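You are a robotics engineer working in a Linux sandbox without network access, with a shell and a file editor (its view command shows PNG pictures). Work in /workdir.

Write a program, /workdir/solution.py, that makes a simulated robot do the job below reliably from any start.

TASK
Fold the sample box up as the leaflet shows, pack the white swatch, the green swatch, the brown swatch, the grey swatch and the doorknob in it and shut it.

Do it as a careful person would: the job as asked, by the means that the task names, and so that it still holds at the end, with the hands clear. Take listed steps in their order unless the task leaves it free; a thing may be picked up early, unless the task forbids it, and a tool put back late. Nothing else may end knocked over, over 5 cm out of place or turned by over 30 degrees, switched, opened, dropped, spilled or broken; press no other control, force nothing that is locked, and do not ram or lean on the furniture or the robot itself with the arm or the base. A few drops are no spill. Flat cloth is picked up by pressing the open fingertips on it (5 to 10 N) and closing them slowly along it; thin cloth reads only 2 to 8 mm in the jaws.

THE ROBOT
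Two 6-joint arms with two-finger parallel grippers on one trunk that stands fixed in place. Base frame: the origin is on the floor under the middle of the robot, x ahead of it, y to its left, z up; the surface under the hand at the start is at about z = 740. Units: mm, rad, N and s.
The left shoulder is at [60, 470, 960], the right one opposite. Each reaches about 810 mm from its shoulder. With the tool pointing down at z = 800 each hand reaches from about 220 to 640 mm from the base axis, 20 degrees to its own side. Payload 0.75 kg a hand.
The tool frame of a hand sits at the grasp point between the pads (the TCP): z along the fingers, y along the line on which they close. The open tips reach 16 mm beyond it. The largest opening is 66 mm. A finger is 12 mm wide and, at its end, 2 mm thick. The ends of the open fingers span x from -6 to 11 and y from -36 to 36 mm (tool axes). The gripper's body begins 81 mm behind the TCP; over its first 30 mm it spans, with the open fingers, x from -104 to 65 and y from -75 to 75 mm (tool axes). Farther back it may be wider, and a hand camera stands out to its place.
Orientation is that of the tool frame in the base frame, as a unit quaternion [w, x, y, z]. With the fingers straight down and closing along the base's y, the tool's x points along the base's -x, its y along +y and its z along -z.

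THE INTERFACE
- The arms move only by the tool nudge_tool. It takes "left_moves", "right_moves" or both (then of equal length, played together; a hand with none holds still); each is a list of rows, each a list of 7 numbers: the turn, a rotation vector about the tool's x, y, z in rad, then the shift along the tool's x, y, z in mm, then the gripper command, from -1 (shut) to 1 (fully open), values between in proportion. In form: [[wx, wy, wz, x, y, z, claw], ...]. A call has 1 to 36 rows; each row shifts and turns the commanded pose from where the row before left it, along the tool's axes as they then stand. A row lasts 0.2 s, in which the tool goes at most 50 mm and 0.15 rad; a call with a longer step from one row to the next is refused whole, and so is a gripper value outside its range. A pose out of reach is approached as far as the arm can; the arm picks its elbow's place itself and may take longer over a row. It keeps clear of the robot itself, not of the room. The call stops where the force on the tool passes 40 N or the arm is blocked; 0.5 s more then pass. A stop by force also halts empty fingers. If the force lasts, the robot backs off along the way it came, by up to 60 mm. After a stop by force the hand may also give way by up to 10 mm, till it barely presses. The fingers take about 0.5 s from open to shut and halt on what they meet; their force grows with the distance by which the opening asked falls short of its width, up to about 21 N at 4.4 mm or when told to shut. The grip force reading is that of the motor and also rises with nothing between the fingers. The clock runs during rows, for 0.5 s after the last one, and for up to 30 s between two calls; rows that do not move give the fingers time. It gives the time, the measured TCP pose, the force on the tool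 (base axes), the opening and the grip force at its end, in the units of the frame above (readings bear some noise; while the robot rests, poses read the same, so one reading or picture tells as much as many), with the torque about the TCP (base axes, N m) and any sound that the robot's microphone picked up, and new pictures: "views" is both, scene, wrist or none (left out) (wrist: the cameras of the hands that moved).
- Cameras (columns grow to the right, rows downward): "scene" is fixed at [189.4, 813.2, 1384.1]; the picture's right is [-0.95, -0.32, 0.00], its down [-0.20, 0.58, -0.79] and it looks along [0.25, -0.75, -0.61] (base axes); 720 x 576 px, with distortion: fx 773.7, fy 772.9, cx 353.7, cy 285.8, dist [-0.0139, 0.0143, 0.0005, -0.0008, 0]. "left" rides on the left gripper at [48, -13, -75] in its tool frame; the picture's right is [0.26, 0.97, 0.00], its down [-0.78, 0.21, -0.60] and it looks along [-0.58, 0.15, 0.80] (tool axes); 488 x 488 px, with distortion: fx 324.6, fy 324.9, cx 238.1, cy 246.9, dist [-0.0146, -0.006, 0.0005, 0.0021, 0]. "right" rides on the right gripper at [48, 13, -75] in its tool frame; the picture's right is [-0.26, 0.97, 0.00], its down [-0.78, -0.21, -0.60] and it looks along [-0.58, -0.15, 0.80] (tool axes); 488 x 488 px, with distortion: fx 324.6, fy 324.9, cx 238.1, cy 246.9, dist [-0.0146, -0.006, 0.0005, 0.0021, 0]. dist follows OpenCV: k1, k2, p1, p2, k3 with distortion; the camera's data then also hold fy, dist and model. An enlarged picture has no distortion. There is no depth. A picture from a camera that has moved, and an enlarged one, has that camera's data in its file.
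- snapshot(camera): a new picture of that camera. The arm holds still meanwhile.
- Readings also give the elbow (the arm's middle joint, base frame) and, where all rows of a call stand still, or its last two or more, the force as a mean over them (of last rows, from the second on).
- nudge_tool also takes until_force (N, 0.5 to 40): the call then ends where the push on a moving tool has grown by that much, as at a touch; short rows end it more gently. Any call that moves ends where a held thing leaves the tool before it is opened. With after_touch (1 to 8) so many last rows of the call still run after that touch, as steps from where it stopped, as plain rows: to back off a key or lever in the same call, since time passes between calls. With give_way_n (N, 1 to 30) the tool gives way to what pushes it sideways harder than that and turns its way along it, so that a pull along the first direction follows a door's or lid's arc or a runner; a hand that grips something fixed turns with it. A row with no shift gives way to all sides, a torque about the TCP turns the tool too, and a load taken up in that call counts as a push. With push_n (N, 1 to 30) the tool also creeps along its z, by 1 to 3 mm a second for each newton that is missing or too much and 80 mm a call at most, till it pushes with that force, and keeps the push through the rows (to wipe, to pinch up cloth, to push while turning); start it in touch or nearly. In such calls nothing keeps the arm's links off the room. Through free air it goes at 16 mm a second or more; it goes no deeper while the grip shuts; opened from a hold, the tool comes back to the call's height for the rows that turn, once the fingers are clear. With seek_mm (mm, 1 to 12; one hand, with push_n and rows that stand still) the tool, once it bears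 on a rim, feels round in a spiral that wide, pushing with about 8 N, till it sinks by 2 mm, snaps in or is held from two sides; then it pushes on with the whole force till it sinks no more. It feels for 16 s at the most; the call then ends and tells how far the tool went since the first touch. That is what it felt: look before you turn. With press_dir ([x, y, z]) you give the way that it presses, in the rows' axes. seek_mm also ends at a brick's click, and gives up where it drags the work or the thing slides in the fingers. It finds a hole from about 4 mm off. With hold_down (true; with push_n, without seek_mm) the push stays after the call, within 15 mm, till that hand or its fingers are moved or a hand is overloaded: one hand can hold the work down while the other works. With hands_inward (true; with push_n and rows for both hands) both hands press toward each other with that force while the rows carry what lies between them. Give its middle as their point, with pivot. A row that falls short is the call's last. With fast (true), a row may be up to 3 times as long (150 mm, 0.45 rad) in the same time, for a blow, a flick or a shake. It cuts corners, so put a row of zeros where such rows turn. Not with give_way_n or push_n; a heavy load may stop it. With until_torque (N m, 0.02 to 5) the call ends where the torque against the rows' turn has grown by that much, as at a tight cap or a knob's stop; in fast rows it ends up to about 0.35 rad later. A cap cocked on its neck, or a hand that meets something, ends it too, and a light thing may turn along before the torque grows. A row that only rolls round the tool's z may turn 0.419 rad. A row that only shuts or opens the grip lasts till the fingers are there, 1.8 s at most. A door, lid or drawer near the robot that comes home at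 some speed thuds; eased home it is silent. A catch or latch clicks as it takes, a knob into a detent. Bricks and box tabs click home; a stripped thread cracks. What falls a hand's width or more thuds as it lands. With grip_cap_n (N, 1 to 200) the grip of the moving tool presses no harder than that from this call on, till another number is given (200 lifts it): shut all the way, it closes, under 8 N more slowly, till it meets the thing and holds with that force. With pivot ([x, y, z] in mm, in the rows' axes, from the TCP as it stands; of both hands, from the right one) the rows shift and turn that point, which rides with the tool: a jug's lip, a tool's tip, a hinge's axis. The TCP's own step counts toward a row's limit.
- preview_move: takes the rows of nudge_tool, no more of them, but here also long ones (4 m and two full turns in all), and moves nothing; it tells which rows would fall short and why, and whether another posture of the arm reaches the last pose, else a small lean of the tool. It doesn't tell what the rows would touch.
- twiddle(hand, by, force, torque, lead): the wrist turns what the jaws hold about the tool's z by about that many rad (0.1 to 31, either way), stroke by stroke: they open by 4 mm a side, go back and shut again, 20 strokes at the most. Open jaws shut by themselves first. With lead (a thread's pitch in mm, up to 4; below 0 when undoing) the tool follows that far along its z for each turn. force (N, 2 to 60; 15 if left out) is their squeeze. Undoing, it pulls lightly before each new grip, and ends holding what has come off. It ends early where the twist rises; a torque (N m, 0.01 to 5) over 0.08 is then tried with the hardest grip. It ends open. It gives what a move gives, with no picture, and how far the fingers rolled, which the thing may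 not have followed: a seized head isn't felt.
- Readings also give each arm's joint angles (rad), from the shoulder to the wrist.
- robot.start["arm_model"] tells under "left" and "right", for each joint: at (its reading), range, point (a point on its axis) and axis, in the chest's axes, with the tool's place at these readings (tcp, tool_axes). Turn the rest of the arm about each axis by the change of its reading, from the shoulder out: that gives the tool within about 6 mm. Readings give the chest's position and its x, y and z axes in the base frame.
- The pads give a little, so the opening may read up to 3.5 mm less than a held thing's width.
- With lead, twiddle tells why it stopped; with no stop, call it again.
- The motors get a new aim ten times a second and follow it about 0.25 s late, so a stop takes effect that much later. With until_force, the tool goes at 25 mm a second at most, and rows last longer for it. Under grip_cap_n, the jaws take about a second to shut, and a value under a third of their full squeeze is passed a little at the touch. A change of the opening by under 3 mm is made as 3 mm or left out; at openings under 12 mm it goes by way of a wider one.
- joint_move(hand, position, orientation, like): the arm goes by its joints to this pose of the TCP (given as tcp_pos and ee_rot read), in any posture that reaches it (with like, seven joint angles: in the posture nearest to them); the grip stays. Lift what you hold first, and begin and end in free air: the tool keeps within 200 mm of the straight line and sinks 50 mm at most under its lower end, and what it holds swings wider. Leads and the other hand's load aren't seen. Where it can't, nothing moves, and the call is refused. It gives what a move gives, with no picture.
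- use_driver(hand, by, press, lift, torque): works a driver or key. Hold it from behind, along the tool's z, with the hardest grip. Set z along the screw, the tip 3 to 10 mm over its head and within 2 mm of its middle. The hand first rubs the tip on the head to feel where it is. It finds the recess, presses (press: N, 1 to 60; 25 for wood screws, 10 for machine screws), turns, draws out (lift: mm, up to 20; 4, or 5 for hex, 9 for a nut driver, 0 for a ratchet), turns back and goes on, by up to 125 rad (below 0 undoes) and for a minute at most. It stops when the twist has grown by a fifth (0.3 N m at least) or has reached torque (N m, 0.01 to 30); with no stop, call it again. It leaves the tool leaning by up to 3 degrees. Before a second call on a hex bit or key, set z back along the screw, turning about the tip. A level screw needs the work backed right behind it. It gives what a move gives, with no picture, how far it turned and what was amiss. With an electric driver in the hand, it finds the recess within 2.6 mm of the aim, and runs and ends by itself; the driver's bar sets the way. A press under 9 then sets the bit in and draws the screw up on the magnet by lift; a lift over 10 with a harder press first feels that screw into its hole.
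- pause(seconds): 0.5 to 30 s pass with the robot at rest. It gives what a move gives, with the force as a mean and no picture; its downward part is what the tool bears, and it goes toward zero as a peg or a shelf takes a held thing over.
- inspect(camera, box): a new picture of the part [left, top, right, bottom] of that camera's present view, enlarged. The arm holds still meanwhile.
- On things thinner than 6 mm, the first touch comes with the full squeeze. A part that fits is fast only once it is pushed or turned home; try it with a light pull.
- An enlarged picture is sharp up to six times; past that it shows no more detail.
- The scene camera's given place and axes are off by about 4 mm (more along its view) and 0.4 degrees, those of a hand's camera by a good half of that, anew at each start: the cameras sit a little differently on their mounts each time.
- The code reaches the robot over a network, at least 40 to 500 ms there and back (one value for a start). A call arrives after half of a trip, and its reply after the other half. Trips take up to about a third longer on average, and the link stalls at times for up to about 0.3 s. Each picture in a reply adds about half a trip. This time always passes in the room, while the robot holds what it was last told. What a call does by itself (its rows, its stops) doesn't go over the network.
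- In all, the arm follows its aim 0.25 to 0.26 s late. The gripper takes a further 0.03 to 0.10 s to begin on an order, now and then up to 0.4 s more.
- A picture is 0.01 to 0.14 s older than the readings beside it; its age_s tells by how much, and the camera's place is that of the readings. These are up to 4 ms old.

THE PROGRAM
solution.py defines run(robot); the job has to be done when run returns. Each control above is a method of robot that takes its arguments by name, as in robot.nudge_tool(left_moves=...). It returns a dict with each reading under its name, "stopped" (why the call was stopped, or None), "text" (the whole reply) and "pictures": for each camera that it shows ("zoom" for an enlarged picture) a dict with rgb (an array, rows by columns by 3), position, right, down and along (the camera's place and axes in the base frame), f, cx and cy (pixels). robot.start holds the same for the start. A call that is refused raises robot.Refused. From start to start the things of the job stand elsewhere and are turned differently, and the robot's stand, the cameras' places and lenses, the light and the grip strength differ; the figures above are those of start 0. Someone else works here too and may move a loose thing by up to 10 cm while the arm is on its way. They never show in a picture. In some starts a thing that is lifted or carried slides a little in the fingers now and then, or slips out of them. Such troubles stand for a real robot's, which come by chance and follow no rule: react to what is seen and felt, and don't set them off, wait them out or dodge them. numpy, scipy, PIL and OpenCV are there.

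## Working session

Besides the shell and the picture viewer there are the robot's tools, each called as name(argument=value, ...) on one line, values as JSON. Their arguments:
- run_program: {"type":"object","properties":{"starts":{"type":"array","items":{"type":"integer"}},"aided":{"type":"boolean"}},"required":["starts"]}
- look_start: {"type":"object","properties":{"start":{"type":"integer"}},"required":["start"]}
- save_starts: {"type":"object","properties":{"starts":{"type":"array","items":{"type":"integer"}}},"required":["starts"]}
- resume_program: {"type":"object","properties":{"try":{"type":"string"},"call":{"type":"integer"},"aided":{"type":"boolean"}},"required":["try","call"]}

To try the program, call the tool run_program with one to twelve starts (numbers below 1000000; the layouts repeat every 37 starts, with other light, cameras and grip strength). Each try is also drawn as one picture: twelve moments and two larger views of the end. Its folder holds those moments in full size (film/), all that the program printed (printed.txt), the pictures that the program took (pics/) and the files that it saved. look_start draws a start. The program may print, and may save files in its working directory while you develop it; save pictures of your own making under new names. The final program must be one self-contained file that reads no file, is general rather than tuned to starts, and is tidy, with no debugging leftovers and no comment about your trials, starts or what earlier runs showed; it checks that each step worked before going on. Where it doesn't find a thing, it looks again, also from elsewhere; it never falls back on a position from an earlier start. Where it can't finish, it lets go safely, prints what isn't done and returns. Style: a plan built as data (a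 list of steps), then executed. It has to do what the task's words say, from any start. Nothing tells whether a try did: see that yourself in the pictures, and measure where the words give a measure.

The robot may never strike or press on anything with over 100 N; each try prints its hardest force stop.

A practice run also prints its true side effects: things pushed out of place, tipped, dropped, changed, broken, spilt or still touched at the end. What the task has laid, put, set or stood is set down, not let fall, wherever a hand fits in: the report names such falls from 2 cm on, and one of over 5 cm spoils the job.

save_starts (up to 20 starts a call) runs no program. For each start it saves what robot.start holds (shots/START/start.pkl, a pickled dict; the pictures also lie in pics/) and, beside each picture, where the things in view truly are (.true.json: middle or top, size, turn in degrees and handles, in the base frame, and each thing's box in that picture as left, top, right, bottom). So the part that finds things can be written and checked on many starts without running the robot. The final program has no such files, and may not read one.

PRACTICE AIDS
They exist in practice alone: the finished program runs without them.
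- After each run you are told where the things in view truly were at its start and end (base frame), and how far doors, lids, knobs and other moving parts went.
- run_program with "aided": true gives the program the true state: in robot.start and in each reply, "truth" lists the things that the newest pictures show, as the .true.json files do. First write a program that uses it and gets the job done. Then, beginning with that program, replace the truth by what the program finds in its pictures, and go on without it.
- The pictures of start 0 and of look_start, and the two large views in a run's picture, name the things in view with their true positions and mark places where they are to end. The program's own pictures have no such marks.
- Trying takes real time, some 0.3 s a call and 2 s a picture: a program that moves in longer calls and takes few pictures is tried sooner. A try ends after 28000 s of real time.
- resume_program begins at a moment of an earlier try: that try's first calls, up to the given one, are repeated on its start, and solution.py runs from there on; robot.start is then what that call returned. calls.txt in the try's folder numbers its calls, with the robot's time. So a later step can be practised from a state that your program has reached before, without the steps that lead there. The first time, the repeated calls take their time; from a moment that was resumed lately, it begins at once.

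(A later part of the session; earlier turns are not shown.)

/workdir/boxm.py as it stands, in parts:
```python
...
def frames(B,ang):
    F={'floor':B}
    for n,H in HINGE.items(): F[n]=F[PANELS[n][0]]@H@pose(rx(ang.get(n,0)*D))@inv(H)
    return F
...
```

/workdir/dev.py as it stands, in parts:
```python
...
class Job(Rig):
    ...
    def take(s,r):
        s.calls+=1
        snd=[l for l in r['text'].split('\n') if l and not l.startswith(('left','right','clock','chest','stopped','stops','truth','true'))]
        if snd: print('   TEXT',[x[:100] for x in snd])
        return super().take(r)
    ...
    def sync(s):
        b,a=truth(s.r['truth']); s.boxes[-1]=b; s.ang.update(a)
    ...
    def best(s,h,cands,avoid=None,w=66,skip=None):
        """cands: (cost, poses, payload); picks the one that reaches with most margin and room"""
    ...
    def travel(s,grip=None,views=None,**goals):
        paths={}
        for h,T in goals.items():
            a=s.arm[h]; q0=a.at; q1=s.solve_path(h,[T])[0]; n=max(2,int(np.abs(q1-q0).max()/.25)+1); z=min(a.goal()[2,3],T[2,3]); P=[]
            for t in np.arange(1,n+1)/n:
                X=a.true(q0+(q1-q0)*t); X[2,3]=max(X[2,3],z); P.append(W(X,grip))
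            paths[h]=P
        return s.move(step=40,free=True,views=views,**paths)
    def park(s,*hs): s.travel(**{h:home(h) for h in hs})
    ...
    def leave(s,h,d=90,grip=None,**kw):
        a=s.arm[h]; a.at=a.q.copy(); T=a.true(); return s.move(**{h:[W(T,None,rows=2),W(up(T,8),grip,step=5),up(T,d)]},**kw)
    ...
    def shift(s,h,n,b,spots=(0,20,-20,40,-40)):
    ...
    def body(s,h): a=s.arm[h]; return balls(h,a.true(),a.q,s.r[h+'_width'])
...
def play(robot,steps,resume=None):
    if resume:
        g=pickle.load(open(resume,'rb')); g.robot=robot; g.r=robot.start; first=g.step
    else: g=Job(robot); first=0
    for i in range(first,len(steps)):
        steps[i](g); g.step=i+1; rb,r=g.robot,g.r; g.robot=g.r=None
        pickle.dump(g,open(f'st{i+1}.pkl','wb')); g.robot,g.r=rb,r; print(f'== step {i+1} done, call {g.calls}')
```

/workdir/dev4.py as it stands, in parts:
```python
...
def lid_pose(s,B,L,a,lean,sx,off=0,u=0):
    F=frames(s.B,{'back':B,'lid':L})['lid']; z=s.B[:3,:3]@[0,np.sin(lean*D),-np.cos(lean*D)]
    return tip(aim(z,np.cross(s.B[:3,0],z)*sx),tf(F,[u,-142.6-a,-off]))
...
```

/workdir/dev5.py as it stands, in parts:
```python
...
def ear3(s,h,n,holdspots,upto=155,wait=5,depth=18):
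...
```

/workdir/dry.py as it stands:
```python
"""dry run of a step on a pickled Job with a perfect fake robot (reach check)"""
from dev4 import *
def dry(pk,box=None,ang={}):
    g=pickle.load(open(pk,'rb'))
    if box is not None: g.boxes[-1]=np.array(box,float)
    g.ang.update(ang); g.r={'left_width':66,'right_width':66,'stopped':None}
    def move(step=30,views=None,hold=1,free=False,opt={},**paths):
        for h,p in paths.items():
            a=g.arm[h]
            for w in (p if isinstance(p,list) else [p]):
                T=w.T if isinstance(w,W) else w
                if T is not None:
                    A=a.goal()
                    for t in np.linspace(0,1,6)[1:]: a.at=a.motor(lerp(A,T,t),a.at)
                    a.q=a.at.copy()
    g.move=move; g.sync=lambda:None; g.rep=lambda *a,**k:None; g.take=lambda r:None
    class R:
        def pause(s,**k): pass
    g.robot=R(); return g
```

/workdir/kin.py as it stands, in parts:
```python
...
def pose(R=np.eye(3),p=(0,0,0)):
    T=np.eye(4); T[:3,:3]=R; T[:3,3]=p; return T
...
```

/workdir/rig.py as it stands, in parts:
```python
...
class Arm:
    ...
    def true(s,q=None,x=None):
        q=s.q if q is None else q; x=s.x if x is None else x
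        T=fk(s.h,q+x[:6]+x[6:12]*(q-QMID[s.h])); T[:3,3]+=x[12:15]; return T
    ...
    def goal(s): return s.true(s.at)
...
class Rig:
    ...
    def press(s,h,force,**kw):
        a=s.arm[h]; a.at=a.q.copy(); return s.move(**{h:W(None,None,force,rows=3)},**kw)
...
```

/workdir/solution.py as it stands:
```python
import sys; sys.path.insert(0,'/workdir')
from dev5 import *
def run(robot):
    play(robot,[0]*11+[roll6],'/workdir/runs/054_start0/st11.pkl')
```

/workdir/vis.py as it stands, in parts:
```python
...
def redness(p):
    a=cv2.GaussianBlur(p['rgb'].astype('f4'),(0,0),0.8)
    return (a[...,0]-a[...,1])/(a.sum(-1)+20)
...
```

```bash
cd /workdir && tail -n 16 dev4.py | head -n 0; grep -n "def seat_top" -A4 dev4.py; grep -n "def click" -A9 dev4.py | tail -n 4; for r in 037 038 040 044 045; do echo "--- $r"; cat runs/${r}_start0/printed.txt | cut -c1-220 | tail -n 45; done
```

```text
36:def seat_top(s,h='left'):
37-    s.sync(); H=s.crease('front')
38-    s.move(**{h:W(s.jaws(H,0,0,-1,[0,-3.4,75],0),-1)},free=True); s.land(h,s.jaws(H,0,0,-1,[0,-3.4,54],0),10); s.rep('top10',h)
39-    s.press(h,DOWN*25,views='both'); s.rep('top25',h); s.take(s.robot.pause(seconds=3)); s.leave(h,80,views='both'); s.rep('left')
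40-def raise_back(s,h='right',n='near wing',upto=90):
34-    go('down',1.5,2,29,G(29),(-2,-6),views='both'); go('squeeze',1.5,2.5,22,-1,(0,0),wait=3)
35-    go('lift',1.5,3,20,-1,(0,10),wait=3); go('out',1.5,3,16,-1,(10,10),wait=3,views='both'); go('out',1.5,3,12,-1,(20,10),wait=3,views='both');go('out',1.5,3,10,-1,(22,16),wait=3,views='both'); go('dn',1.5,1,10,-1,(0,-8),views='both')
36-def seat_top(s,h='left'):
37-    s.sync(); H=s.crease('front')
--- 037
 pinched [ 106. -132.   12.] w2 f[-5 -8  4] box[400, 11, 742] y-14 t0 fBE=1 fFE=75 nFE=75 fS=89
 turned [ 69. -57.  14.] w2 f[ -9 -11   1] box[399, 11, 742] y-15 t0 fBE=128 F=0 fS=89 fFE=75 nFE=75 B=-1 nBE=75
 set box[399, 11, 742] y-15 t0 fBE=74 nFE=75 fFE=75 fS=79 nS=78
== step 8 done, call 146
shift (32, 23, 60, 99)
pinched [-112.    2.   23.] w2 f[-3  3  3] box[399, 12, 741] y-14 t0 nS=78 nBE=75 nFE=75 fFE=75 fBE=74
moved [-105.    3.   26.] w2 f[-6  7  2] box[410, 38, 743] y-1 t1 nS=77 nBE=75 nFE=75 B=-1 fFE=75 fBE=74
shifted box[410, 38, 742] y-1 t0 nS=77 nFE=75 nBE=75 fFE=75 fBE=74
crease top (6, -8, 60, 99) (-15, 0, 1) reach 425 back 0.0
  48 d3: shut w59/60 up w56/58 al40 tip[-4.7  1.3] f[12. 27.] g6 th 47 set 11 [ 0. -1.] 12.0
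  60 d5: shut w60/61 up w56/57 al43 tip[-5.4  1.4] f[14. 27.] g6 th 61 set 21 [0. 0.] 21.2
STOP stopped in row 25 (left hand): the force on the tool passed its limit at 40 N (the reading
  120 d7: shut w58/60 up w44/21 al46 tip[-7.8  5. ] f[-3.  3.] g11 th 77 set 32 [  2. -10.] 29.0
  120 d10: shut w57/59 up w17/23 al45 tip[-10.3   1.7] f[14. 19.] g0 th 120 set 62 [ 1. -3.] 57.5
Traceback (most recent call last):
  File "solution.py", line 5, in run
    play(robot,[0]*3+[
    ~~~~^^^^^^^^^^^^^^
  File "/workdir/dev.py", line 152, in play
    steps[i](g); g.step=i+1; rb,r=g.robot,g.r; g.robot=g.r=None
    ~~~~~~~~^^^
  File "solution.py", line 11, in <lambda>
    lambda g:(g.shift('left','near side',np.array([410,40,0])),crease(g,'left','top',[0,-15,15],160,88)),
                                                               ~~~~~~^^^^^^^^^^^^^^^^^^^^^^^^^^^^^^^^^^
  File "/workdir/dev3.py", line 39, in crease
    s.move(step=7,hold=2,**{h:[W(at(H,al,w),G(w-over),F(th)) for al,w,th in S[1:]]}); p,al=seat(); w1=s.r[h+'_width']; fz=np.array(s.r[h+'_ft_force'])@H[:3,:3]
    ~~~~~~^^^^^^^^^^^^^^^^^^^^^^^^^^^^^^^^^^^^^^^^^^^^^^^^^^^^^^^^^^^^^^^^^^^^^^^^^^
  File "/workdir/rig.py", line 80, in move
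    for w in seq[h]+seq[h][-1:]*hold: q=a.motor(w.T,q); rows[h].append((q,w.grip,w.force))
                                        ~~~~~~~^^^^^^^
  File "/workdir/rig.py", line 44, in motor
    if (q<QMIN+.01).any() or (q>QMAX-.01).any(): raise ValueError(f'{s.h} joint limit {(q/D).round()}')
                                                 ^^^^^^^^^^^^^^^^^^^^^^^^^^^^^^^^^^^^^^^^^^^^^^^^^^^^^^
ValueError: left joint limit [-54.  70.  40.  25. 108. 126.]
--- 038
  File "<frozen runpy>", line 203, in _run_module_as_main
  File "<frozen runpy>", line 88, in _run_code
  File "solution.py", line 4, in run
    play(robot,[0]*8+[
    ~~~~^^^^^^^^^^^^^^
      lambda g:(g.shift('left','near side',np.array([400,80,0])),crease(g,'left','top',[0,-15,15],160,55)),
      ^^^^^^^^^^^^^^^^^^^^^^^^^^^^^^^^^^^^^^^^^^^^^^^^^^^^^^^^^^^^^^^^^^^^^^^^^^^^^^^^^^^^^^^^^^^^^^^^^^^^^
      lambda g:lift(g,'left',[(0,-60),(0,-75)]),
      ^^^^^^^^^^^^^^^^^^^^^^^^^^^^^^^^^^^^^^^^^^
      lambda g:roll3(g,'left'),
      ^^^^^^^^^^^^^^^^^^^^^^^^^
      ],'/workdir/runs/037_start0/st8.pkl')
      ^^^^^^^^^^^^^^^^^^^^^^^^^^^^^^^^^^^^^
  File "/workdir/dev.py", line 152, in play
    steps[i](g); g.step=i+1; rb,r=g.robot,g.r; g.robot=g.r=None
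    ~~~~~~~~^^^
  File "solution.py", line 7, in <lambda>
    lambda g:roll3(g,'left'),
             ~~~~~^^^^^^^^^^
  File "/workdir/dev3.py", line 86, in roll3
    for p in P: s.move(step=7,views='both',opt=dict(grip_cap_n=200),**{h:p}); s.rep(' roll %s'%tf(inv(s.B)@p[-1].T,[0,0,15.5]).round(),h)
                ~~~~~~^^^^^^^^^^^^^^^^^^^^^^^^^^^^^^^^^^^^^^^^^^^^^^^^^^^^^^
  File "/workdir/rig.py", line 99, in move
    if np.linalg.norm((s.arm[h].goal()-s.arm[h].true())[:3,3])>20: raise RuntimeError('short: '+r['text'][:600])
                                                                   ^^^^^^^^^^^^^^^^^^^^^^^^^^^^^^^^^^^^^^^^^^^^^
RuntimeError: short: clock: 552.6
left_tcp_pos: [410.2, 146.3, 813.9]
left_ee_rot: [0.007, 0.009, 0.991, -0.131]
left_ft_force: [-10.5, 12.8, 25.4]
left_moment: [-0.56, 0.13, -0.08]
left_width: 41.6
left_finger_force: 5.1
left_joint angles: [0.663, 0.531, 0.0, 1.693, 0.288, 0.768, 0.452]
left_elbow: [220.1, 345.2, 1189.1]
right_tcp_pos: [401.4, -10.3, 754.5]
right_ee_rot: [-0.302, 0.782, 0.524, 0.153]
right_ft_force: [-0.3, -1.2, 21.4]
right_moment: [0.13, 0.13, 0.08]
right_width: 0.0
right_finger_force: 14.3
right_joint angles: [0.75, 0.862, 0.0, 1.449, 1.019, 0.649, 1.925]
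right_elbow: [255.0, -288.0, 1109.9]
le
--- 040
fork (29, 25, 57, 99) -1
 fork [ -0. 114.  37.] [  2. 113.  38.] w66 f[-6  3  4] box[399, 73, 741] y0 t0 I=1 T=57 F=34 fS=86 fBE=74 nFE=76 nS=74 nBE=75
 fork [ 0. 75. 67.] [-0. 75. 67.] w66 f[-6  9  2] box[399, 72, 741] y1 t0 T=54 I=1 fS=86 F=91 fBE=74 nFE=106 nS=74 nBE=75
 fork [-0. 78. 56.] [ 1. 75. 59.] w46 f[-1  7 -3] box[397, 69, 741] y2 t0 T=54 I=1 fS=86 F=91 nFE=106 nS=74 nBE=75
 fork [-0. 76. 53.] [-3. 75. 48.] w45 f[-3  5  5] box[397, 69, 741] y2 t0 T=68 I=2 F=89 fS=86 fBE=74 nFE=109 nS=79 nBE=75
 braced w43 [ 93. -31.  12.] w44 f[ 4  1 17] box[397, 69, 741] y2 t0 T=69 I=3 F=89 fS=89 fBE=74 nFE=110 nS=79 nBE=75
== step 11 done, call 208
 alone [-5. 72. 47.] w45 f[-3  4  4] box[395, 64, 742] y3 t0 T=74 I=3 F=85 fS=86 nFE=105 fBE=74 nS=80 nBE=75
brace near side (20, 30, 39, 21) (-35, -20, 1, 6)
 braced w37 [-91. -30.   8.] w38 f[-6 -8 20] box[395, 62, 741] y3 t0 T=75 I=3 F=84 nS=89 nBE=75 nFE=89 fS=85 fBE=74
 both [ 2. 81. 47.] w45 f[-1  2  3] box[395, 62, 741] y3 t0 T=75 I=3 F=84 nS=89 nBE=75 nFE=89 fS=85 fBE=74
== step 12 done, call 216
 fork [ 8. 83. 44.] [ 3. 76. 43.] w45 f[-6  7  4] box[395, 62, 741] y3 t0 T=87 I=5 F=89 nS=89 nBE=75 fS=88
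 fork [ 8. 83. 36.] [ 3. 75. 36.] w39 f[-4  4  7] box[395, 62, 741] y3 t0 T=97 I=12 F=89 nS=90 nBE=75 fS=91
 fork [ 8. 85. 30.] [ 3. 76. 31.] w36 f[-6  5  8] box[395, 62, 741] y3 t0 T=98 I=26 F=89 nS=90 nBE=75 fS=91
STOP stopped in row 3 (left hand): the held thing left the tool; the commanded pose is now the 
 fork [ 8. 88. 24.] [ 4. 80. 24.] w31 f[ 6 -9  0] box[395, 62, 741] y3 t0 T=98 I=45 F=89 nS=90 nBE=75 fS=91
STOP stopped in row 2 (left hand): the held thing left the tool; the commanded pose is now the 
 fork [ 8. 92. 20.] [10. 90. 23.] w21 f[ 3 -3  6] box[398, 70, 741] y1 t0 T=98 I=58 F=89 nS=90 nBE=75 fS=91
 fork [ 8. 97. 16.] [10. 91. 24.] w18 f[ 3 -6 -5] box[398, 70, 742] y1 t0 T=96 I=64 F=89 nS=90 nBE=75 fS=91
 squeezed [11. 91. 26.] w18 f[-1  0 -5] box[399, 70, 743] y1 t1 T=96 I=64 F=89 nS=90 nBE=75 B=1 fS=91
 held box[399, 70, 743] y1 t1 T=95 I=65 F=89 nS=90 nBE=75 B=1 fS=91
== step 13 done, call 226
 set box[400, 78, 742] y1 t0 nBE=75 nS=86 I=36 T=61 F=50 fFE=78 nFE=84 fS=79
== step 14 done, call 227
--- 044
 fork [ 8. 83. 44.] [ 3. 76. 43.] w45 f[-6  8  4] box[395, 62, 741] y3 t0 T=88 I=5 F=88 nS=89 nBE=75 nFE=90 fBE=74
 fork [ 8. 83. 36.] [ 3. 76. 36.] w41 f[-8  7  7] box[395, 62, 741] y3 t0 T=97 I=12 F=88 nS=90 nBE=75 nFE=90 fBE=74
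 fork [ 8. 85. 30.] [ 3. 76. 30.] w36 f[-6  4 10] box[395, 62, 741] y3 t0 T=97 I=27 F=89 nS=90 nBE=75 nFE=90 fBE=74
STOP stopped in row 3 (left hand): the held thing left the tool; 
 fork [ 8. 88. 24.] [ 5. 80. 23.] w31 f[ 5 -7  1] box[395, 62, 741] y2 t0 T=97 I=48 F=88 nS=90 nBE=75 nFE=90 fBE=74
STOP stopped in row 4 (left hand): the held thing left the tool; 
upright [ 5. 80. 22.] w28 f[1 3 6] box[395, 62, 741] y2 t0 I=49 T=97 F=89 nS=90 nBE=75 fS=91 fBE=74
hold right (15, 28, 29, 14) [ -0.  -20.    5.9]
held [  2. -17.   7.] w0 f[-8 -8 29] box[395, 61, 741] y2 t0 I=50 T=97 F=90 fBE=74 nBE=75 fS=91 nS=90
== step 13 done, call 232
down g5 [ 6. 79. 11.] w28 f[-4  7 11] box[395, 61, 741] y2 t0 I=56 F=90 T=98 fBE=74 nBE=75 fS=91 nS=90
squeeze g19 [ 6. 82. 11.] w23 f[ 4 -3 -8] box[395, 60, 741] y2 t0 I=65 F=89 T=95 fBE=74 nBE=75 fS=90 nS=90
lift g18 [ 6. 82. 12.] w22 f[  0   1 -13] box[395, 61, 742] y2 t0 I=67 F=89 T=94 fBE=74 nBE=75 fS=90 nS=90
out g19 [ 6. 83. 11.] w21 f[  4 -10  -4] box[395, 61, 741] y2 t0 I=73 F=89 T=90 fBE=74 nBE=75 fS=90 nS=90
out g15 [ 5. 87. 12.] w16 f[  2 -17  -3] box[394, 63, 741] y3 t0 I=93 F=89 T=77 fBE=74 nBE=75 fS=90 nS=90
out g21 [ 4. 93. 12.] w8 f[  3 -17  -5] box[393, 65, 741] y3 t0 I=110 F=90 T=70 fBE=74 nBE=75 fS=90 nS=89
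dn g21 [ 5. 93. 11.] w8 f[-12  16  23] box[393, 65, 741] y3 t0 I=100 F=90 T=80 fBE=74 nBE=75 fS=90 nS=89
== step 14 done, call 244
 set box[393, 65, 741] y3 t0 T=80 I=99 F=90 nBE=75 fS=90 nS=89
== step 15 done, call 245
--- 045
down g5 [ 6. 79. 11.] w28 f[-3  8 11] box[395, 61, 741] y2 t0 I=56 F=90 T=98 fBE=74 nBE=75 fS=91 nS=90
squeeze g19 [ 6. 82. 11.] w23 f[ 4 -4 -8] box[395, 60, 741] y2 t0 I=65 F=89 T=95 fBE=74 nBE=75 fS=90 nS=90
lift g18 [ 6. 82. 12.] w22 f[ -1   0 -14] box[395, 61, 742] y2 t0 I=67 F=89 T=94 fBE=74 nBE=75 fS=90 nS=90
out g18 [ 6. 83. 11.] w21 f[ 1 -7 -5] box[395, 61, 741] y2 t0 I=74 F=89 T=89 fBE=74 nBE=75 fS=90 nS=90
out g12 [ 5. 88. 11.] w15 f[  4 -16  -4] box[394, 62, 741] y3 t0 I=96 F=89 T=75 fBE=74 nBE=75 fS=90 nS=90
out g18 [ 4. 94. 12.] w8 f[  4 -17 -11] box[393, 66, 741] y3 t0 I=110 F=90 T=70 fBE=74 nBE=75 fS=90 nS=89
   TEXT ['heard: click, click']
dn g18 [ 5. 93. 10.] w8 f[-11  16  21] box[393, 66, 741] y2 t0 I=100 F=90 T=80 fBE=74 nBE=75 fS=90 nS=89
== step 14 done, call 244
 set box[393, 65, 741] y2 t0 T=80 I=99 F=90 nBE=75 fS=90 nS=89
== step 15 done, call 245
top10 [-0. 88. 52.] w0 f[-2  3 10] box[393, 65, 741] y2 t0 T=80 I=99 F=90 nBE=75 fS=90 nS=89
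top25 [-0. 88. 51.] w0 f[-2  1 20] box[393, 65, 741] y2 t0 T=89 I=90 F=89 fBE=74 nBE=75 fS=90 nS=89
left box[393, 65, 741] y2 t0 T=90 fBE=74 nBE=75 fS=90 nS=89 I=90 F=89
== step 16 done, call 253
```

View /workdir/start0/pics/000_scene.png

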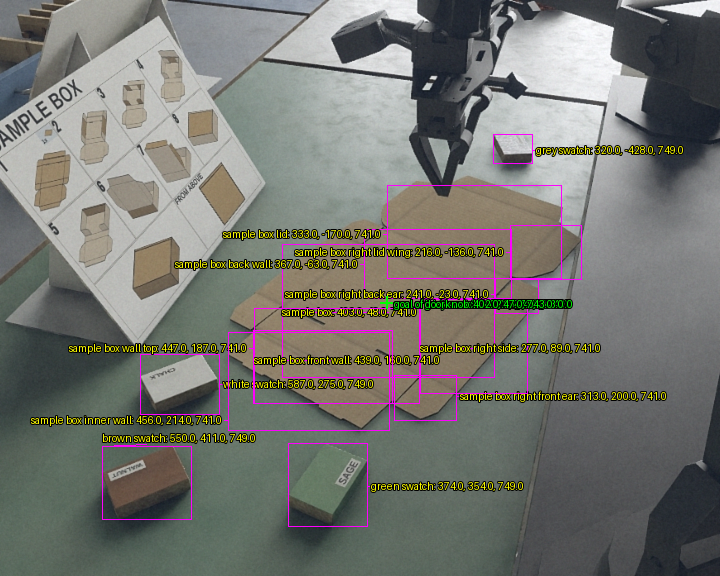

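```bash
cd /workdir && cat > t4.py <<'E'
from boxm import *
import json,pickle,glob
for s in range(40):
    st=pickle.load(open(f'shots/{s}/start.pkl','rb')); tr={}
    for f in glob.glob(f'shots/{s}/pics/*.true.json'):
        j=json.load(open(f)); j=j if isinstance(j,list) else j.get('things',j)
        for t in j: tr[t['name']]=t
    o=[]
    for c,p in st['pictures'].items():
        r=redness(p).ravel(); a=p['rgb'].astype('f4').reshape(-1,3)
        hi=r[r>.015]; lo=r[r<-.015]; o.append('%s %.3f %.3f dark %.3f'%(c[0],np.median(hi),np.median(lo),np.median(r[a.sum(1)<120])))
    if s<14: print(s,tr['sample box']['centre'],round(tr['sample box']['yaw']%360-180),' | '.join(o))
    elif tr['sample box']['centre'][2]!=742 and tr['sample box']['centre'][2]!=741: print(s,tr['sample box']['centre'])
print(json.dumps([tr[k] for k in tr if 'swatch' in k or 'knob' in k][-2:]))
print(st.keys(), {k:v for k,v in st['pictures']['left'].items() if k!='rgb'})
E
python3 t4.py; for r in 037 046 052; do ls -l --time-style=full-iso runs/${r}_start0/pics | sed -n '2p;$p' | cut -c30-; tail -n 1 runs/${r}_start0/calls.txt | cut -c1-150; ls runs/${r}_start0/pics/*.png | wc -l; done; ls runs/052_start0; df -h /workdir | tail -n 1
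```

```text
0 [403.0, 48.0, 741.0] -18 s 0.035 -0.037 dark -0.042 | r 0.053 -0.029 dark -0.007 | l 0.039 -0.042 dark -0.024
1 [373.0, 27.0, 741.0] 9 s 0.034 -0.039 dark -0.032 | r 0.048 -0.031 dark -0.031 | l 0.049 -0.020 dark 0.013
2 [413.0, 85.0, 741.0] 7 s 0.031 -0.042 dark -0.036 | r 0.028 -0.044 dark -0.039 | l 0.045 -0.034 dark 0.010
3 [416.0, -13.0, 741.0] -7 s 0.039 -0.037 dark -0.017 | r 0.022 -0.040 dark -0.030 | l 0.046 -0.036 dark 0.004
4 [484.0, 71.0, 741.0] -23 s 0.039 -0.042 dark -0.029 | r 0.042 -0.036 dark -0.028 | l 0.048 -0.033 dark -0.020
5 [357.0, 118.0, 741.0] 2 s 0.041 -0.036 dark -0.041 | r 0.042 -0.037 dark -0.041 | l 0.048 -0.027 dark nan
6 [460.0, 70.0, 741.0] -5 s 0.037 -0.042 dark -0.041 | r 0.033 -0.038 dark -0.038 | l 0.038 -0.038 dark -0.021
7 [375.0, 135.0, 741.0] -2 s 0.024 -0.019 dark -0.019 | r 0.039 -0.038 dark -0.016 | l 0.044 -0.037 dark -0.016
8 [357.0, 136.0, 741.0] -4 s 0.033 -0.038 dark -0.051 | r 0.046 -0.034 dark -0.032 | l 0.029 -0.022 dark 0.026
9 [418.0, 69.0, 741.0] 2 s 0.047 -0.031 dark -0.031 | r 0.053 -0.027 dark -0.016 | l 0.052 -0.034 dark 0.001
10 [416.0, 82.0, 741.0] -28 s 0.034 -0.039 dark -0.038 | r 0.042 -0.033 dark -0.023 | l 0.029 -0.046 dark -0.043
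11 [347.0, 74.0, 741.0] 23 s 0.034 -0.036 dark -0.029 | r 0.031 -0.036 dark -0.031 | l 0.033 -0.046 dark -0.006
12 [489.0, 51.0, 741.0] -19 s 0.039 -0.032 dark -0.039 | r 0.042 -0.034 dark nan | l 0.042 -0.042 dark -0.017
13 [411.0, 78.0, 741.0] -6 s 0.045 -0.035 dark -0.032 | r 0.045 -0.037 dark -0.029 | l 0.056 -0.024 dark -0.020
[{"name": "grey swatch", "centre": [330.0, -444.0, 749.0], "size": [75.0, 50.0, 18.0], "yaw": -169.0, "tilt": 0, "foot_top_z": [740.0, 758.0]}, {"name": "doorknob", "centre": [355.0, -336.0, 751.0], "size": [32.0, 32.0, 22.0], "yaw": -91.0, "tilt": 0, "foot_top_z": [740.0, 762.0]}]
dict_keys(['stopped', 'text', 'clock', 'left_tcp_pos', 'left_ee_rot', 'left_ft_force', 'left_moment', 'left_width', 'left_finger_force', 'left_joint angles', 'left_elbow', 'right_tcp_pos', 'right_ee_rot', 'right_ft_force', 'right_moment', 'right_width', 'right_finger_force', 'right_joint angles', 'right_elbow', 'chest position', 'chest axes', 'pictures', 'arm_model']) {'position': array([ 328.8,  171.5, 1044.1]), 'right': array([-0.2522,  0.9675,  0.0169]), 'down': array([0.7856, 0.1945, 0.5874]), 'along': array([ 0.5651,  0.1615, -0.809 ]), 'f': 324.6, 'cx': 238.1, 'cy': 246.9, 'fy': 324.9, 'dist': array([-0.0146, -0.006 ,  0.0005,  0.0021,  0.    ]), 'model': 'radial', 'age_s': 0.045}
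74 1970-01-01 00:00:00.000000000 +0000 061_left.json
57 1970-01-01 00:00:00.000000000 +0000 232_left.png
193 500.5 s nudge_tool
25
73 1970-01-01 00:00:00.000000000 +0000 311_left.json
53 1970-01-01 00:00:00.000000000 +0000 429_right.png
366 893.8 s nudge_tool
18
73 1970-01-01 00:00:00.000000000 +0000 472_right.json
66 1970-01-01 00:00:00.000000000 +0000 503_scene.png
431 1075.1 s nudge_tool
30
calls.txt
film
film.png
pics
printed.txt
solution.py
st23.pkl
/dev/vda        252G  2.2G   79G   3% /
numpy/_core/fromnumeric.py:3860: RuntimeWarning: Mean of empty slice.
  return _methods._mean(a, axis=axis, dtype=dtype,
numpy/_core/_methods.py:144: RuntimeWarning: invalid value encountered in divide
  ret = ret.dtype.type(ret / rcount)
```

```bash
cd /workdir && for r in 046 049 050 052 053; do echo "--- $r"; cat runs/${r}_start0/solution.py | tail -n +4 | cut -c1-260; done; tail -n 32 runs/053_start0/printed.txt | cut -c1-200; grep -v "^==" runs/046_start0/printed.txt | cut -c1-170 | tail -n 22
```

```text
--- 046
    play(robot,[0]*16+[lambda g:(g.free('right'),g.sync(),g.shift('left','near side',np.array([415,40,0])),g.park('left')),
      lambda g:crease(g,'right','near wing',[-235,-250,-220],155,86),
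      lambda g:crease(g,'right','far wing',[235,250,220],155,86),
      lambda g:crease(g,'right','tuck',[0,20,-20],155,60),
      ],'/workdir/runs/045_start0/st16.pkl')
--- 049
def run(robot):
    play(robot,[0]*21+[
      lambda g:(g.park('right'),g.shift('left','near side',np.array([400,-15,0])),ear3(g,'right','far back ear',SP),ear3(g,'right','near back ear',SP)),raise2,shut1
      ],'/workdir/runs/047_start0/st21.pkl')
--- 050
def run(robot):
    play(robot,[0]*21+[
      lambda g:(g.park('right'),g.shift('left','near side',np.array([400,-15,0])),g.claim.update(left=None),ear3(g,'right','far back ear',SP),ear3(g,'right','near back ear',SP)),raise2,shut1
      ],'/workdir/runs/047_start0/st21.pkl')
--- 052
    play(robot,[0]*22+[raise4,shut3],'/workdir/runs/050_start0/st22.pkl')
--- 053
    play(robot,[0]*23+[shut4,tuck_in],'/workdir/runs/052_start0/st23.pkl')
shut (14, 47, 60, 99) -1
55 [  4. -15. 116.] w0 f[-7 -7  4] box[398, -12, 741] y0 t0 T=90 L=52 F=90 I=90 LF=93 fW=88 nW=89 B=90 nBE=90 nS=89
holder gone box[398, -8, 742] y0 t0 L=51 LF=93 T=90 F=89 fW=88 nW=89 B=90 nBE=90 fS=90 nS=89
76 [ 3.  3. 84.] w0 f[-5 -9  4] box[397, -4, 741] y0 t0 L=74 LF=93 T=90 F=89 fW=88 nW=89 fS=90 nS=89
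== step 24 done, call 421
press4 [ 3. -2. 82.] w0 f[1 2 6] box[397, -3, 741] y0 t0 L=75 LF=93 T=90 F=89 fW=88 nW=89 fS=90 nS=89
push 92 [ 2. 92. 67.] w0 f[-6  5  4] box[397, -3, 741] y0 t0 L=75 LF=93 T=90 F=89 B=90 fW=88 nW=89 nS=89
push 86 [ 3. 89. 66.] w0 f[-6  6  5] box[397, -3, 741] y0 t0 LF=93 L=75 T=90 F=90 B=90 fW=88 nW=89 nS=89
push 80 [ 5. 83. 66.] w0 f[-6  6  4] box[397, -5, 741] y0 t0 L=79 LF=99 T=90 F=89 B=89 fW=88 nW=89 fS=90 nS=89
push 75 [ 6. 79. 66.] w0 f[-5  7  3] box[398, -8, 741] y-1 t0 L=82 LF=100 T=90 F=89 B=87 fW=88 nW=89 fS=90 nS=89
82 [ 3.  3. 70.] w0 f[-7 -8  1] box[398, -11, 741] y-1 t0 L=85 T=90 LF=97 F=89 B=90 fW=88 nW=89 fS=90 nS=89
away [ 2.  4. 69.] w0 f[-6 -8  3] box[398, -11, 741] y-1 t0 L=85 T=90 LF=97 F=89 B=90 fW=88 nW=89 fS=90 nS=89
90 [ 2.  8. 57.] w0 f[-6 -9  6] box[398, -9, 741] y0 t0 L=92 T=90 F=89 LF=97 B=90 fW=88 nW=89 fS=90 nS=89
pressed [ 2.  8. 57.] w0 f[-2  0 10] box[398, -9, 741] y0 t0 L=92 T=90 F=89 LF=96 B=90 fW=88 nW=89 fS=90 nS=90
left box[398, -5, 741] y-1 t0 L=60 LF=96 T=90 F=89 fW=88 nW=89 B=82 fS=90 nS=90 fBE=89
later box[398, -4, 742] y-1 t0 LF=96 L=60 T=90 F=89 fW=88 nW=89 B=82 fS=90 nS=90 fBE=89
== step 25 done, call 434
shift (29, 39, 60, 99)
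pinched [-108.    1.   24.] w2 f[ 2 -5  6] box[391, 66, 741] y3 t0 nS=89 nBE=75 I=90 T=90 F=89 fBE=74 fS=90
moved [-87. -22.  26.] w2 f[-5  8  1] box[413, 39, 742] y0 t0 nS=89 nBE=75 I=90 T=90 F=89 B=-0 fBE=74 fS=90
shifted box[413, 39, 742] y0 t0 nS=89 nBE=75 T=90 I=90 F=89 fBE=74 fS=90
crease near wing (17, -9, 152, 99) (-235, 0, -1) reach 357 back 0.0
  25 d11: shut w53/54 up w51/53 al16 tip[-10.9   1.4] f[12. 24.] g6 th 23 set 8 [2. 1.] 
  57 d17: shut w58/59 up w52/53 al34 tip[-18.    1.8] f[11. 28.] g6 th 57 set 29 [1. 0.] 
  120 d25: shut w61/62 up w21/27 al44 tip[-24.1   2.6] f[ 9. 21.] g0 th 125 set 68 [1. 1.] 
  155 d34: shut w49/49 up w12/15 al45 tip[-33.2   2. ] f[ 9. 26.] g0 th 157 set 92 [1. 2.] 
done box[418, 43, 742] y0 t0 nW=92 nBE=75 fBE=74 nS=89 nFE=90
crease far wing (12, -8, 164, 99) (250, 0, 1) reach 551 back 0.9
  25 d9: shut w54/51 up w52/50 al17 tip[-13.7   1.4] f[13. 20.] g6 th 25 set 9 [-2.  1.] 
  58 d16: shut w60/58 up w52/52 al36 tip[-19.3   2. ] f[ 5. 24.] g7 th 61 set 32 [-1.  0.] 
  120 d27: shut w62/63 up w22/29 al44 tip[-24.    1.8] f[ 3. 22.] g0 th 119 set 65 [-3.  1.] 
  155 d33: shut w51/52 up w13/15 al45 tip[-30.1   1.8] f[ 4. 18.] g0 th 152 set 88 [-1.  0.] 
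done box[411, 45, 742] y-2 t0 fW=88 fBE=74 nW=91 nBE=75 fS=90 T=90
crease tuck (16, -8, 147, 99) (0, 0, 1) reach 380 back 0.0
  25 d10: shut w51/53 up w50/52 al16 tip[-9.2  1.1] f[ 9. 23.] g6 th 23 set 8 [1. 0.] 
  57 d17: shut w58/59 up w51/53 al34 tip[-17.3   2.1] f[ 7. 26.] g6 th 57 set 30 [0. 0.] 
  120 d22: shut w57/59 up w19/25 al44 tip[-24.3   2.3] f[ 7. 20.] g0 th 124 set 68 [1. 1.] 
done box[413, 46, 742] y-3 t0 LF=68 nW=91 fW=88 nBE=75 fBE=74 T=90 F=89
```

```bash
cd /workdir && grep SP runs/050_start0/solution.py | head -n 1; cat >> dev5.py <<'E'
def shut5(s,h='right',a=100):
    keys=[(s.ang['back'],0,75,25),(s.ang['back'],0,75,3),(55,0,75,3),(72,0,75,3),(90,0,70,3),(90,15,65,3),(90,30,60,3),(90,42,50,3),(90,50,45,3),(90,68,40,3)]
    path=lambda sx:[lid_pose(s,B,L,a+(40 if B<60 else 0),lean,sx,off) for B,L,lean,off in keys]
    _,m,A,sx=s.best(h,[(0,path(sx),sx) for sx in(1,-1)],None,0); print('shut',m,sx); P=path(sx); g=OTHER[h]; assert m[1]>10; s.sx=sx
    s.travel(grip=-1,**{h:pose(P[0][:3,:3],P[0][:3,3]-s.B[:3,1]*80+[0,0,120])}); s.move(**{h:[pose(P[0][:3,:3],P[0][:3,3]-s.B[:3,1]*80),P[0]]},free=True)
    s.move(step=12,**{h:P[1:9]}); s.rep('50',h); s.leave(g,15); s.move(**{g:s.arm[g].goal()@pose(p=[0,0,-50])},views='wrist'); s.sync(); s.rep('holder gone')
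    s.move(step=8,views='both',**{h:path(sx)[9:]}); s.rep('68',h); s.sync()
def tuck2(s,h='right'):
    g=OTHER[h]; R=s.arm[g].goal()[:3,:3]
    at=lambda v,z:s.B@tip(aim([0,-.85,-.5],[0,R[2,0]*-1,R[2,0]]),[0,v,z])
    s.move(free=True,step=10,**{g:at(115,92)})
    s.move(step=4,views='both',**{g:at(72,88)}); s.rep('push',g)
    for L,v,z in ((72,72,78),(76,73,70),(80,74,66)):
        s.move(step=4,**{h:W(lid_pose(s,90,L,100,38,s.sx,3),None,DOWN*1)}); s.rep('L%d'%L,h)
        s.move(step=4,views='both',**{g:at(v,z)}); s.rep(' push',g)
    s.move(step=4,**{h:W(lid_pose(s,90,82,100,34,s.sx,3),None,DOWN*2)}); s.rep('82',h)
    s.move(step=10,views='both',**{g:at(125,85)}); s.rep('away',h); s.sync()
    s.move(step=4,**{h:W(lid_pose(s,90,90,100,30,s.sx,3),None,DOWN*2)}); s.rep('90',h)
    s.press(h,DOWN*10); s.rep('pressed',h); s.take(s.robot.pause(seconds=10)); s.rep('held',h); s.leave(h,80,views='both'); s.rep('left'); s.take(s.robot.pause(seconds=10)); s.rep('later')
E
cat > solution.py <<'E'
import sys; sys.path.insert(0,'/workdir')
from dev5 import *
SP=[(0,20),(0,40),(30,40),(0,55)]
def run(robot):
    play(robot,[0]*20+[
      lambda g:(g.park('right'),g.shift('left','near side',np.array([400,-15,0])),g.claim.update(left=None),ear3(g,'right','far back ear',SP),ear3(g,'right','near back ear',SP)),raise4,shut5,tuck2
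      ],'/workdir/runs/046_start0/st20.pkl')
E
```

```text
SP=[(0,20),(0,40),(30,40),(-30,40),(0,55)]
```

resume_program(try="046_start0", call=366, aided=true)

```text
start 0: the program ran to its end; ended at 1077 s after 58 calls; force stops 0; side effects: sample box lid is still touched; picture: runs/056_start0/film.png
truly, at the start (base frame, mm): sample box middle [403.0, 48.0, 741.0], turned 162.0 degrees; white swatch middle [587.0, 275.0, 749.0], turned 50.0 degrees; sample box inside top [402.0, 47.0, 743.0], turned 162.0 degrees; green swatch middle [374.0, 354.0, 749.0], turned -99.0 degrees; brown swatch middle [550.0, 411.0, 749.0], turned 48.0 degrees; grey swatch middle [320.0, -428.0, 749.0], turned -66.0 degrees; doorknob middle [465.0, -490.0, 751.0], turned -36.0 degrees; sample box back wall middle [367.0, -63.0, 741.0], turned to -0.0 degrees (shut 90.0, open 0.0); sample box right front ear middle [313.0, 200.0, 741.0], turned to -0.0 degrees (shut 90.0, open 0.0); sample box lid middle [333.0, -170.0, 741.0], turned to 0.0 degrees (shut 90.0, open 0.0); sample box right side middle [277.0, 89.0, 741.0], turned to 0.0 degrees (shut 90.0, open 0.0); sample box right back ear middle [241.0, -23.0, 741.0], turned to 0.0 degrees (shut 90.0, open 0.0); sample box right lid wing middle [216.0, -136.0, 741.0], turned to 0.0 degrees (shut 90.0, open 0.0); sample box front wall middle [439.0, 160.0, 741.0], turned to -0.0 degrees (shut 90.0, open 0.0); sample box wall top middle [447.0, 187.0, 741.0], turned to -0.0 degrees (shut 90.0, open 0.0); sample box inner wall middle [456.0, 214.0, 741.0], turned to -0.0 degrees (shut 90.0, open 0.0)
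truly, at the end (base frame, mm): sample box middle [396.0, -16.0, 742.0], turned 180.0 degrees; white swatch middle [587.0, 275.0, 749.0], turned 50.0 degrees; sample box inside top [396.0, -18.0, 743.0], turned 180.0 degrees; green swatch middle [374.0, 354.0, 749.0], turned -99.0 degrees; brown swatch middle [550.0, 411.0, 749.0], turned 48.0 degrees; grey swatch middle [320.0, -428.0, 749.0], turned -66.0 degrees; sample box lid flap middle [396.0, 37.0, 903.0], turned to 43.9 degrees (shut 90.0, open 0.0); sample box lid middle [396.0, -50.0, 848.0], turned to 58.9 degrees (shut 90.0, open 0.0); sample box wall top middle [396.0, 73.0, 793.0], turned to 90.1 degrees (shut 90.0, open 0.0); sample box front wall middle [396.0, 76.0, 767.0], turned to 89.4 degrees (shut 90.0, open 0.0); sample box left lid wing middle [498.0, -34.0, 835.0], turned to 88.0 degrees (shut 90.0, open 0.0); sample box right lid wing middle [293.0, -34.0, 835.0], turned to 89.2 degrees (shut 90.0, open 0.0); sample box back wall middle [395.0, -112.0, 767.0], turned to 80.8 degrees (shut 90.0, open 0.0); sample box left side middle [503.0, -16.0, 767.0], turned to 89.2 degrees (shut 90.0, open 0.0); sample box right side middle [289.0, -16.0, 767.0], turned to 89.2 degrees (shut 90.0, open 0.0); sample box left back ear middle [474.0, -105.0, 767.0], turned to 88.9 degrees (shut 90.0, open 0.0)
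truly, parts that move: sample box back wall turns from 90 (shut) to 0 (open) degrees: -0 at the start, -0.7 to 90.5 on the way, 80.8 at the end; sample box right front ear turns from 90 (shut) to 0 (open) degrees: -0 at the start, -0.1 to 130.1 on the way, 89.6 at the end; sample box lid turns from 90 (shut) to 0 (open) degrees: 0 at the start, -0.8 to 90.2 on the way, 58.9 at the end; sample box right side turns from 90 (shut) to 0 (open) degrees: 0 at the start, 0 to 134.2 on the way, 89.2 at the end; sample box right back ear turns from 90 (shut) to 0 (open) degrees: 0 at the start, -0.7 to 141.2 on the way, 90 at the end; sample box right lid wing turns from 90 (shut) to 0 (open) degrees: 0 at the start, 0 to 157 on the way, 89.2 at the end; sample box front wall turns from 90 (shut) to 0 (open) degrees: -0 at the start, -0 to 90.6 on the way, 89.4 at the end; sample box wall top turns from 90 (shut) to 0 (open) degrees: -0 at the start, -0.1 to 111.1 on the way, 90.1 at the end
-14, 741] y0 t0 nBE=141 I=90 nS=89 F=89 T=90 nFE=90 fFE=90 fS=89
 set box[399, -14, 741] y0 t0 I=90 F=89 T=90 nBE=84 nFE=90 fFE=90 nS=90 fS=89
== step 21 done, call 389
holder (29, 64, 60, 99)
held [-0. 87. 52.] w0 f[-2  2 16] box[399, -14, 741] y0 t0 T=90 F=90 I=90 nBE=84 nFE=90 fFE=90 nS=90 fS=89
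raise (9, 32, 89, 99) (1, 45)
 pinched [-103. -234.   25.] w2 f[-1  0  2] box[399, -14, 742] y0 t0 T=90 nW=89 F=90 I=90 nFE=90 fFE=90 LF=68 nS=90
 turned [-101.  -66.  145.] w2 f[ -7 -17   4] box[398, -14, 741] y0 t0 T=90 nW=90 F=90 L=10 LF=68 nBE=89 nS=89 fS=89 B=83
 set box[398, -14, 741] y0 t0 T=90 F=90 nW=89 nS=89 fS=89 LF=68 L=-1 nBE=84 B=32
== step 22 done, call 402
shut (14, 48, 60, 99) -1
50 [  4. -21. 122.] w0 f[-7 -9  3] box[398, -14, 742] y0 t0 T=90 L=46 F=90 LF=68 fW=88 nW=89 B=90 nBE=90 nS=89
holder gone box[397, -8, 741] y0 t0 L=44 T=90 LF=68 F=89 fW=88 nW=89 B=90 nBE=90 fS=89 nS=89
68 [ 4. -3. 95.] w0 f[-7 -8  4] box[397, -4, 741] y0 t0 L=66 LF=68 T=90 F=89 fW=88 nW=89 fS=89 nBE=90 nS=89
== step 23 done, call 409
push [ 5. 75. 89.] w0 f[-6  7  3] box[397, -13, 741] y0 t0 LF=87 L=69 T=90 F=89 fW=88 nW=89 fS=89 nS=89
L72 [ 5. -2. 88.] w0 f[-6 -9  5] box[397, -13, 741] y0 t0 LF=76 L=73 T=90 F=89 fW=88 nW=89 fS=89 nS=89
 push [ 4. 73. 80.] w0 f[-5  5  4] box[396, -17, 741] y0 t0 LF=74 L=75 T=90 F=89 fW=88 nW=89 B=90 nS=89
L76 [ 2.  3. 81.] w0 f[-6 -8  4] box[396, -17, 741] y0 t0 L=79 LF=68 T=90 F=89 fW=88 nW=89 B=90 nS=89
 push [ 1. 73. 71.] w0 f[-3  2  4] box[396, -18, 741] y0 t0 LF=68 L=80 T=90 F=89 fW=88 nW=89 B=90 nS=89
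L80 [ 2.  4. 75.] w0 f[-7 -9  4] box[396, -18, 741] y0 t0 L=82 LF=64 T=90 F=89 fW=88 nW=89 B=90 nS=89
 push [ 0. 74. 67.] w0 f[ 2 -1  3] box[396, -18, 742] y0 t0 LF=63 L=82 T=90 F=89 fW=88 nW=89 B=90 nS=89
82 [ 2.  5. 71.] w0 f[-6 -8  4] box[396, -17, 741] y0 t0 L=84 LF=55 T=90 F=89 fW=88 nW=89 B=90 nS=89
away [ 2.  5. 71.] w0 f[-3 -5  5] box[396, -17, 741] y0 t0 L=84 LF=55 T=90 F=89 fW=88 nW=89 B=90 fS=89 nS=89
90 [ 2. 14. 66.] w0 f[-1  0  8] box[396, -19, 741] y0 t0 L=90 LF=32 T=90 F=89 fW=88 B=87 nW=89 fS=89 nS=89
pressed [ 2. 14. 66.] w0 f[-2 -2 12] box[396, -19, 741] y0 t0 L=90 LF=29 T=90 F=89 fW=88 B=87 nW=89 fS=89 nS=89
held [ 2. 14. 66.] w0 f[-1  0 10] box[396, -19, 741] y0 t0 L=90 LF=24 T=90 F=89 fW=88 B=87 nW=89 fS=89 nS=89
left box[396, -16, 741] y0 t0 LF=44 L=59 T=90 F=89 fW=88 nW=89 B=81 fS=89 nS=89 fBE=89
later box[396, -16, 742] y0 t0 LF=44 L=59 T=90 F=89 fW=88 nW=89 B=81 fS=89 nS=89 fBE=89
== step 24 done, call 424
```

```bash
cd /workdir
cat >> dev5.py <<'E'
def span(s,lo,hi,sx,F=(0,0),extra=0):
    """tips at lo (smaller v) and hi in the box's v-z plane"""
    lo,hi=np.array(lo,float),np.array(hi,float); w=np.linalg.norm(hi-lo); c=np.r_[0,(hi-lo)/w]; z=np.array([0,c[2],-c[1]])
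    return W(s.B@tip(aim(z,[sx,0,0]),np.r_[0,(lo+hi)/2]),G(w+extra),s.B[:3,:3]@[0,*F])
def on(n,ang,d,off=1.5):
    return tf(frames(np.eye(4),ang)[n]@HINGE[n],[0,d,-off])[1:]
def shut6(s,h='right'):
    keys=[(s.ang['back'],0,140,75,25,0),(s.ang['back'],0,140,75,1.5,0),(55,0,140,75,1.5,0),(72,0,110,75,1.5,0),(90,0,100,70,1.5,0),(90,15,100,65,1.5,0),(90,30,95,60,1.5,0),(90,46,85,50,1.5,0),(90,55,70,44,1.5,66),(90,62,58,38,1.5,66)]
    def key(sx,B,L,a,lean,off,w):
        p=on('lid',{'back':B,'lid':L},a,off); return span(s,p-max(w,.01)*np.array([np.cos(lean*D),np.sin(lean*D)]),p,sx)
    path=lambda sx:[key(sx,*k) for k in keys]
    _,m,A,sx=s.best(h,[(0,[w.T for w in path(sx)],sx) for sx in(1,-1)],None,0); print('shut',m,sx); P=path(sx); g=OTHER[h]; assert m[1]>0; s.sx=sx; T=P[0].T
    s.travel(grip=-1,**{h:pose(T[:3,:3],T[:3,3]-s.B[:3,1]*80+[0,0,120])}); s.move(**{h:[pose(T[:3,:3],T[:3,3]-s.B[:3,1]*80),T]},free=True)
    s.move(step=12,**{h:P[1:8]}); s.rep('46',h); s.leave(g,15); s.move(**{g:s.arm[g].goal()@pose(p=[0,0,-50])},views='wrist'); s.sync(); s.rep('holder gone')
    s.move(step=8,views='both',**{h:path(sx)[8:]}); s.rep('62',h); s.sync()
def tuck3(s,h='left'):
    def key(sx,L,t,d,F=(0,0),extra=0):
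        a={'back':90,'lid':L,'tuck':t}; return span(s,on('lid',a,147),on('tuck',a,d),sx,F,extra)
    def home_(sx,L,F):
        p=on('lid',{'back':90,'lid':L},142); return span(s,p,p+66*np.array([np.cos(.45),-np.sin(.45)]),sx,F)
    def path(sx):
        k=key(sx,s.ang['lid'],s.ang['tuck'],30,extra=18)
        return [W(k.T@pose(p=[0,0,-50]),k.grip),key(sx,s.ang['lid'],s.ang['tuck'],30),key(sx,66,88,30,(-3,-1)),key(sx,69,106,30,(-6,-1)),key(sx,75,108,27,(-6,-1)),key(sx,80,103,20,(-6,-1)),home_(sx,83,(0,-2)),home_(sx,90,(0,-3))]
    _,m,A,sx=s.best(h,[(0,[w.T for w in path(sx)],sx) for sx in(1,-1)],s.body(OTHER[h]),40); print('tuck',m,sx); P=path(sx)
    s.move(**{h:up(s.arm[h].goal(),90)}); s.travel(grip=P[0].grip,views='both',**{h:P[0].T}); s.sync(); P=path(sx); s.rep('hover')
    for w in P[1:]: s.move(step=6,views='both',opt=dict(grip_cap_n=200),**{h:w}); s.rep(' %s'%tf(inv(s.B)@w.T,[0,0,15.5]).round(),h)
    s.press(h,DOWN*10); s.rep('pressed',h); g=OTHER[h]; s.move(**{g:s.arm[g].goal()@pose(p=[0,0,-70])}); s.take(s.robot.pause(seconds=6)); s.rep('held',h); s.leave(h,80,views='both'); s.rep('left'); s.take(s.robot.pause(seconds=15)); s.rep('later')
E
sed -i 's/raise4,shut5,tuck2/raise4,shut6,tuck3/' solution.py
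cat > t5.py <<'E'
from dry import *
from dev5 import *
g=dry('runs/056_start0/st22.pkl'); g.press=lambda *a,**k:None
shut6(g); g.ang.update(back=90,lid=62); tuck3(g)
E
python3 t5.py
```

```text
shut (28, 42, 60, 99) -1
tuck (23, 53, 71, 99) -1
```

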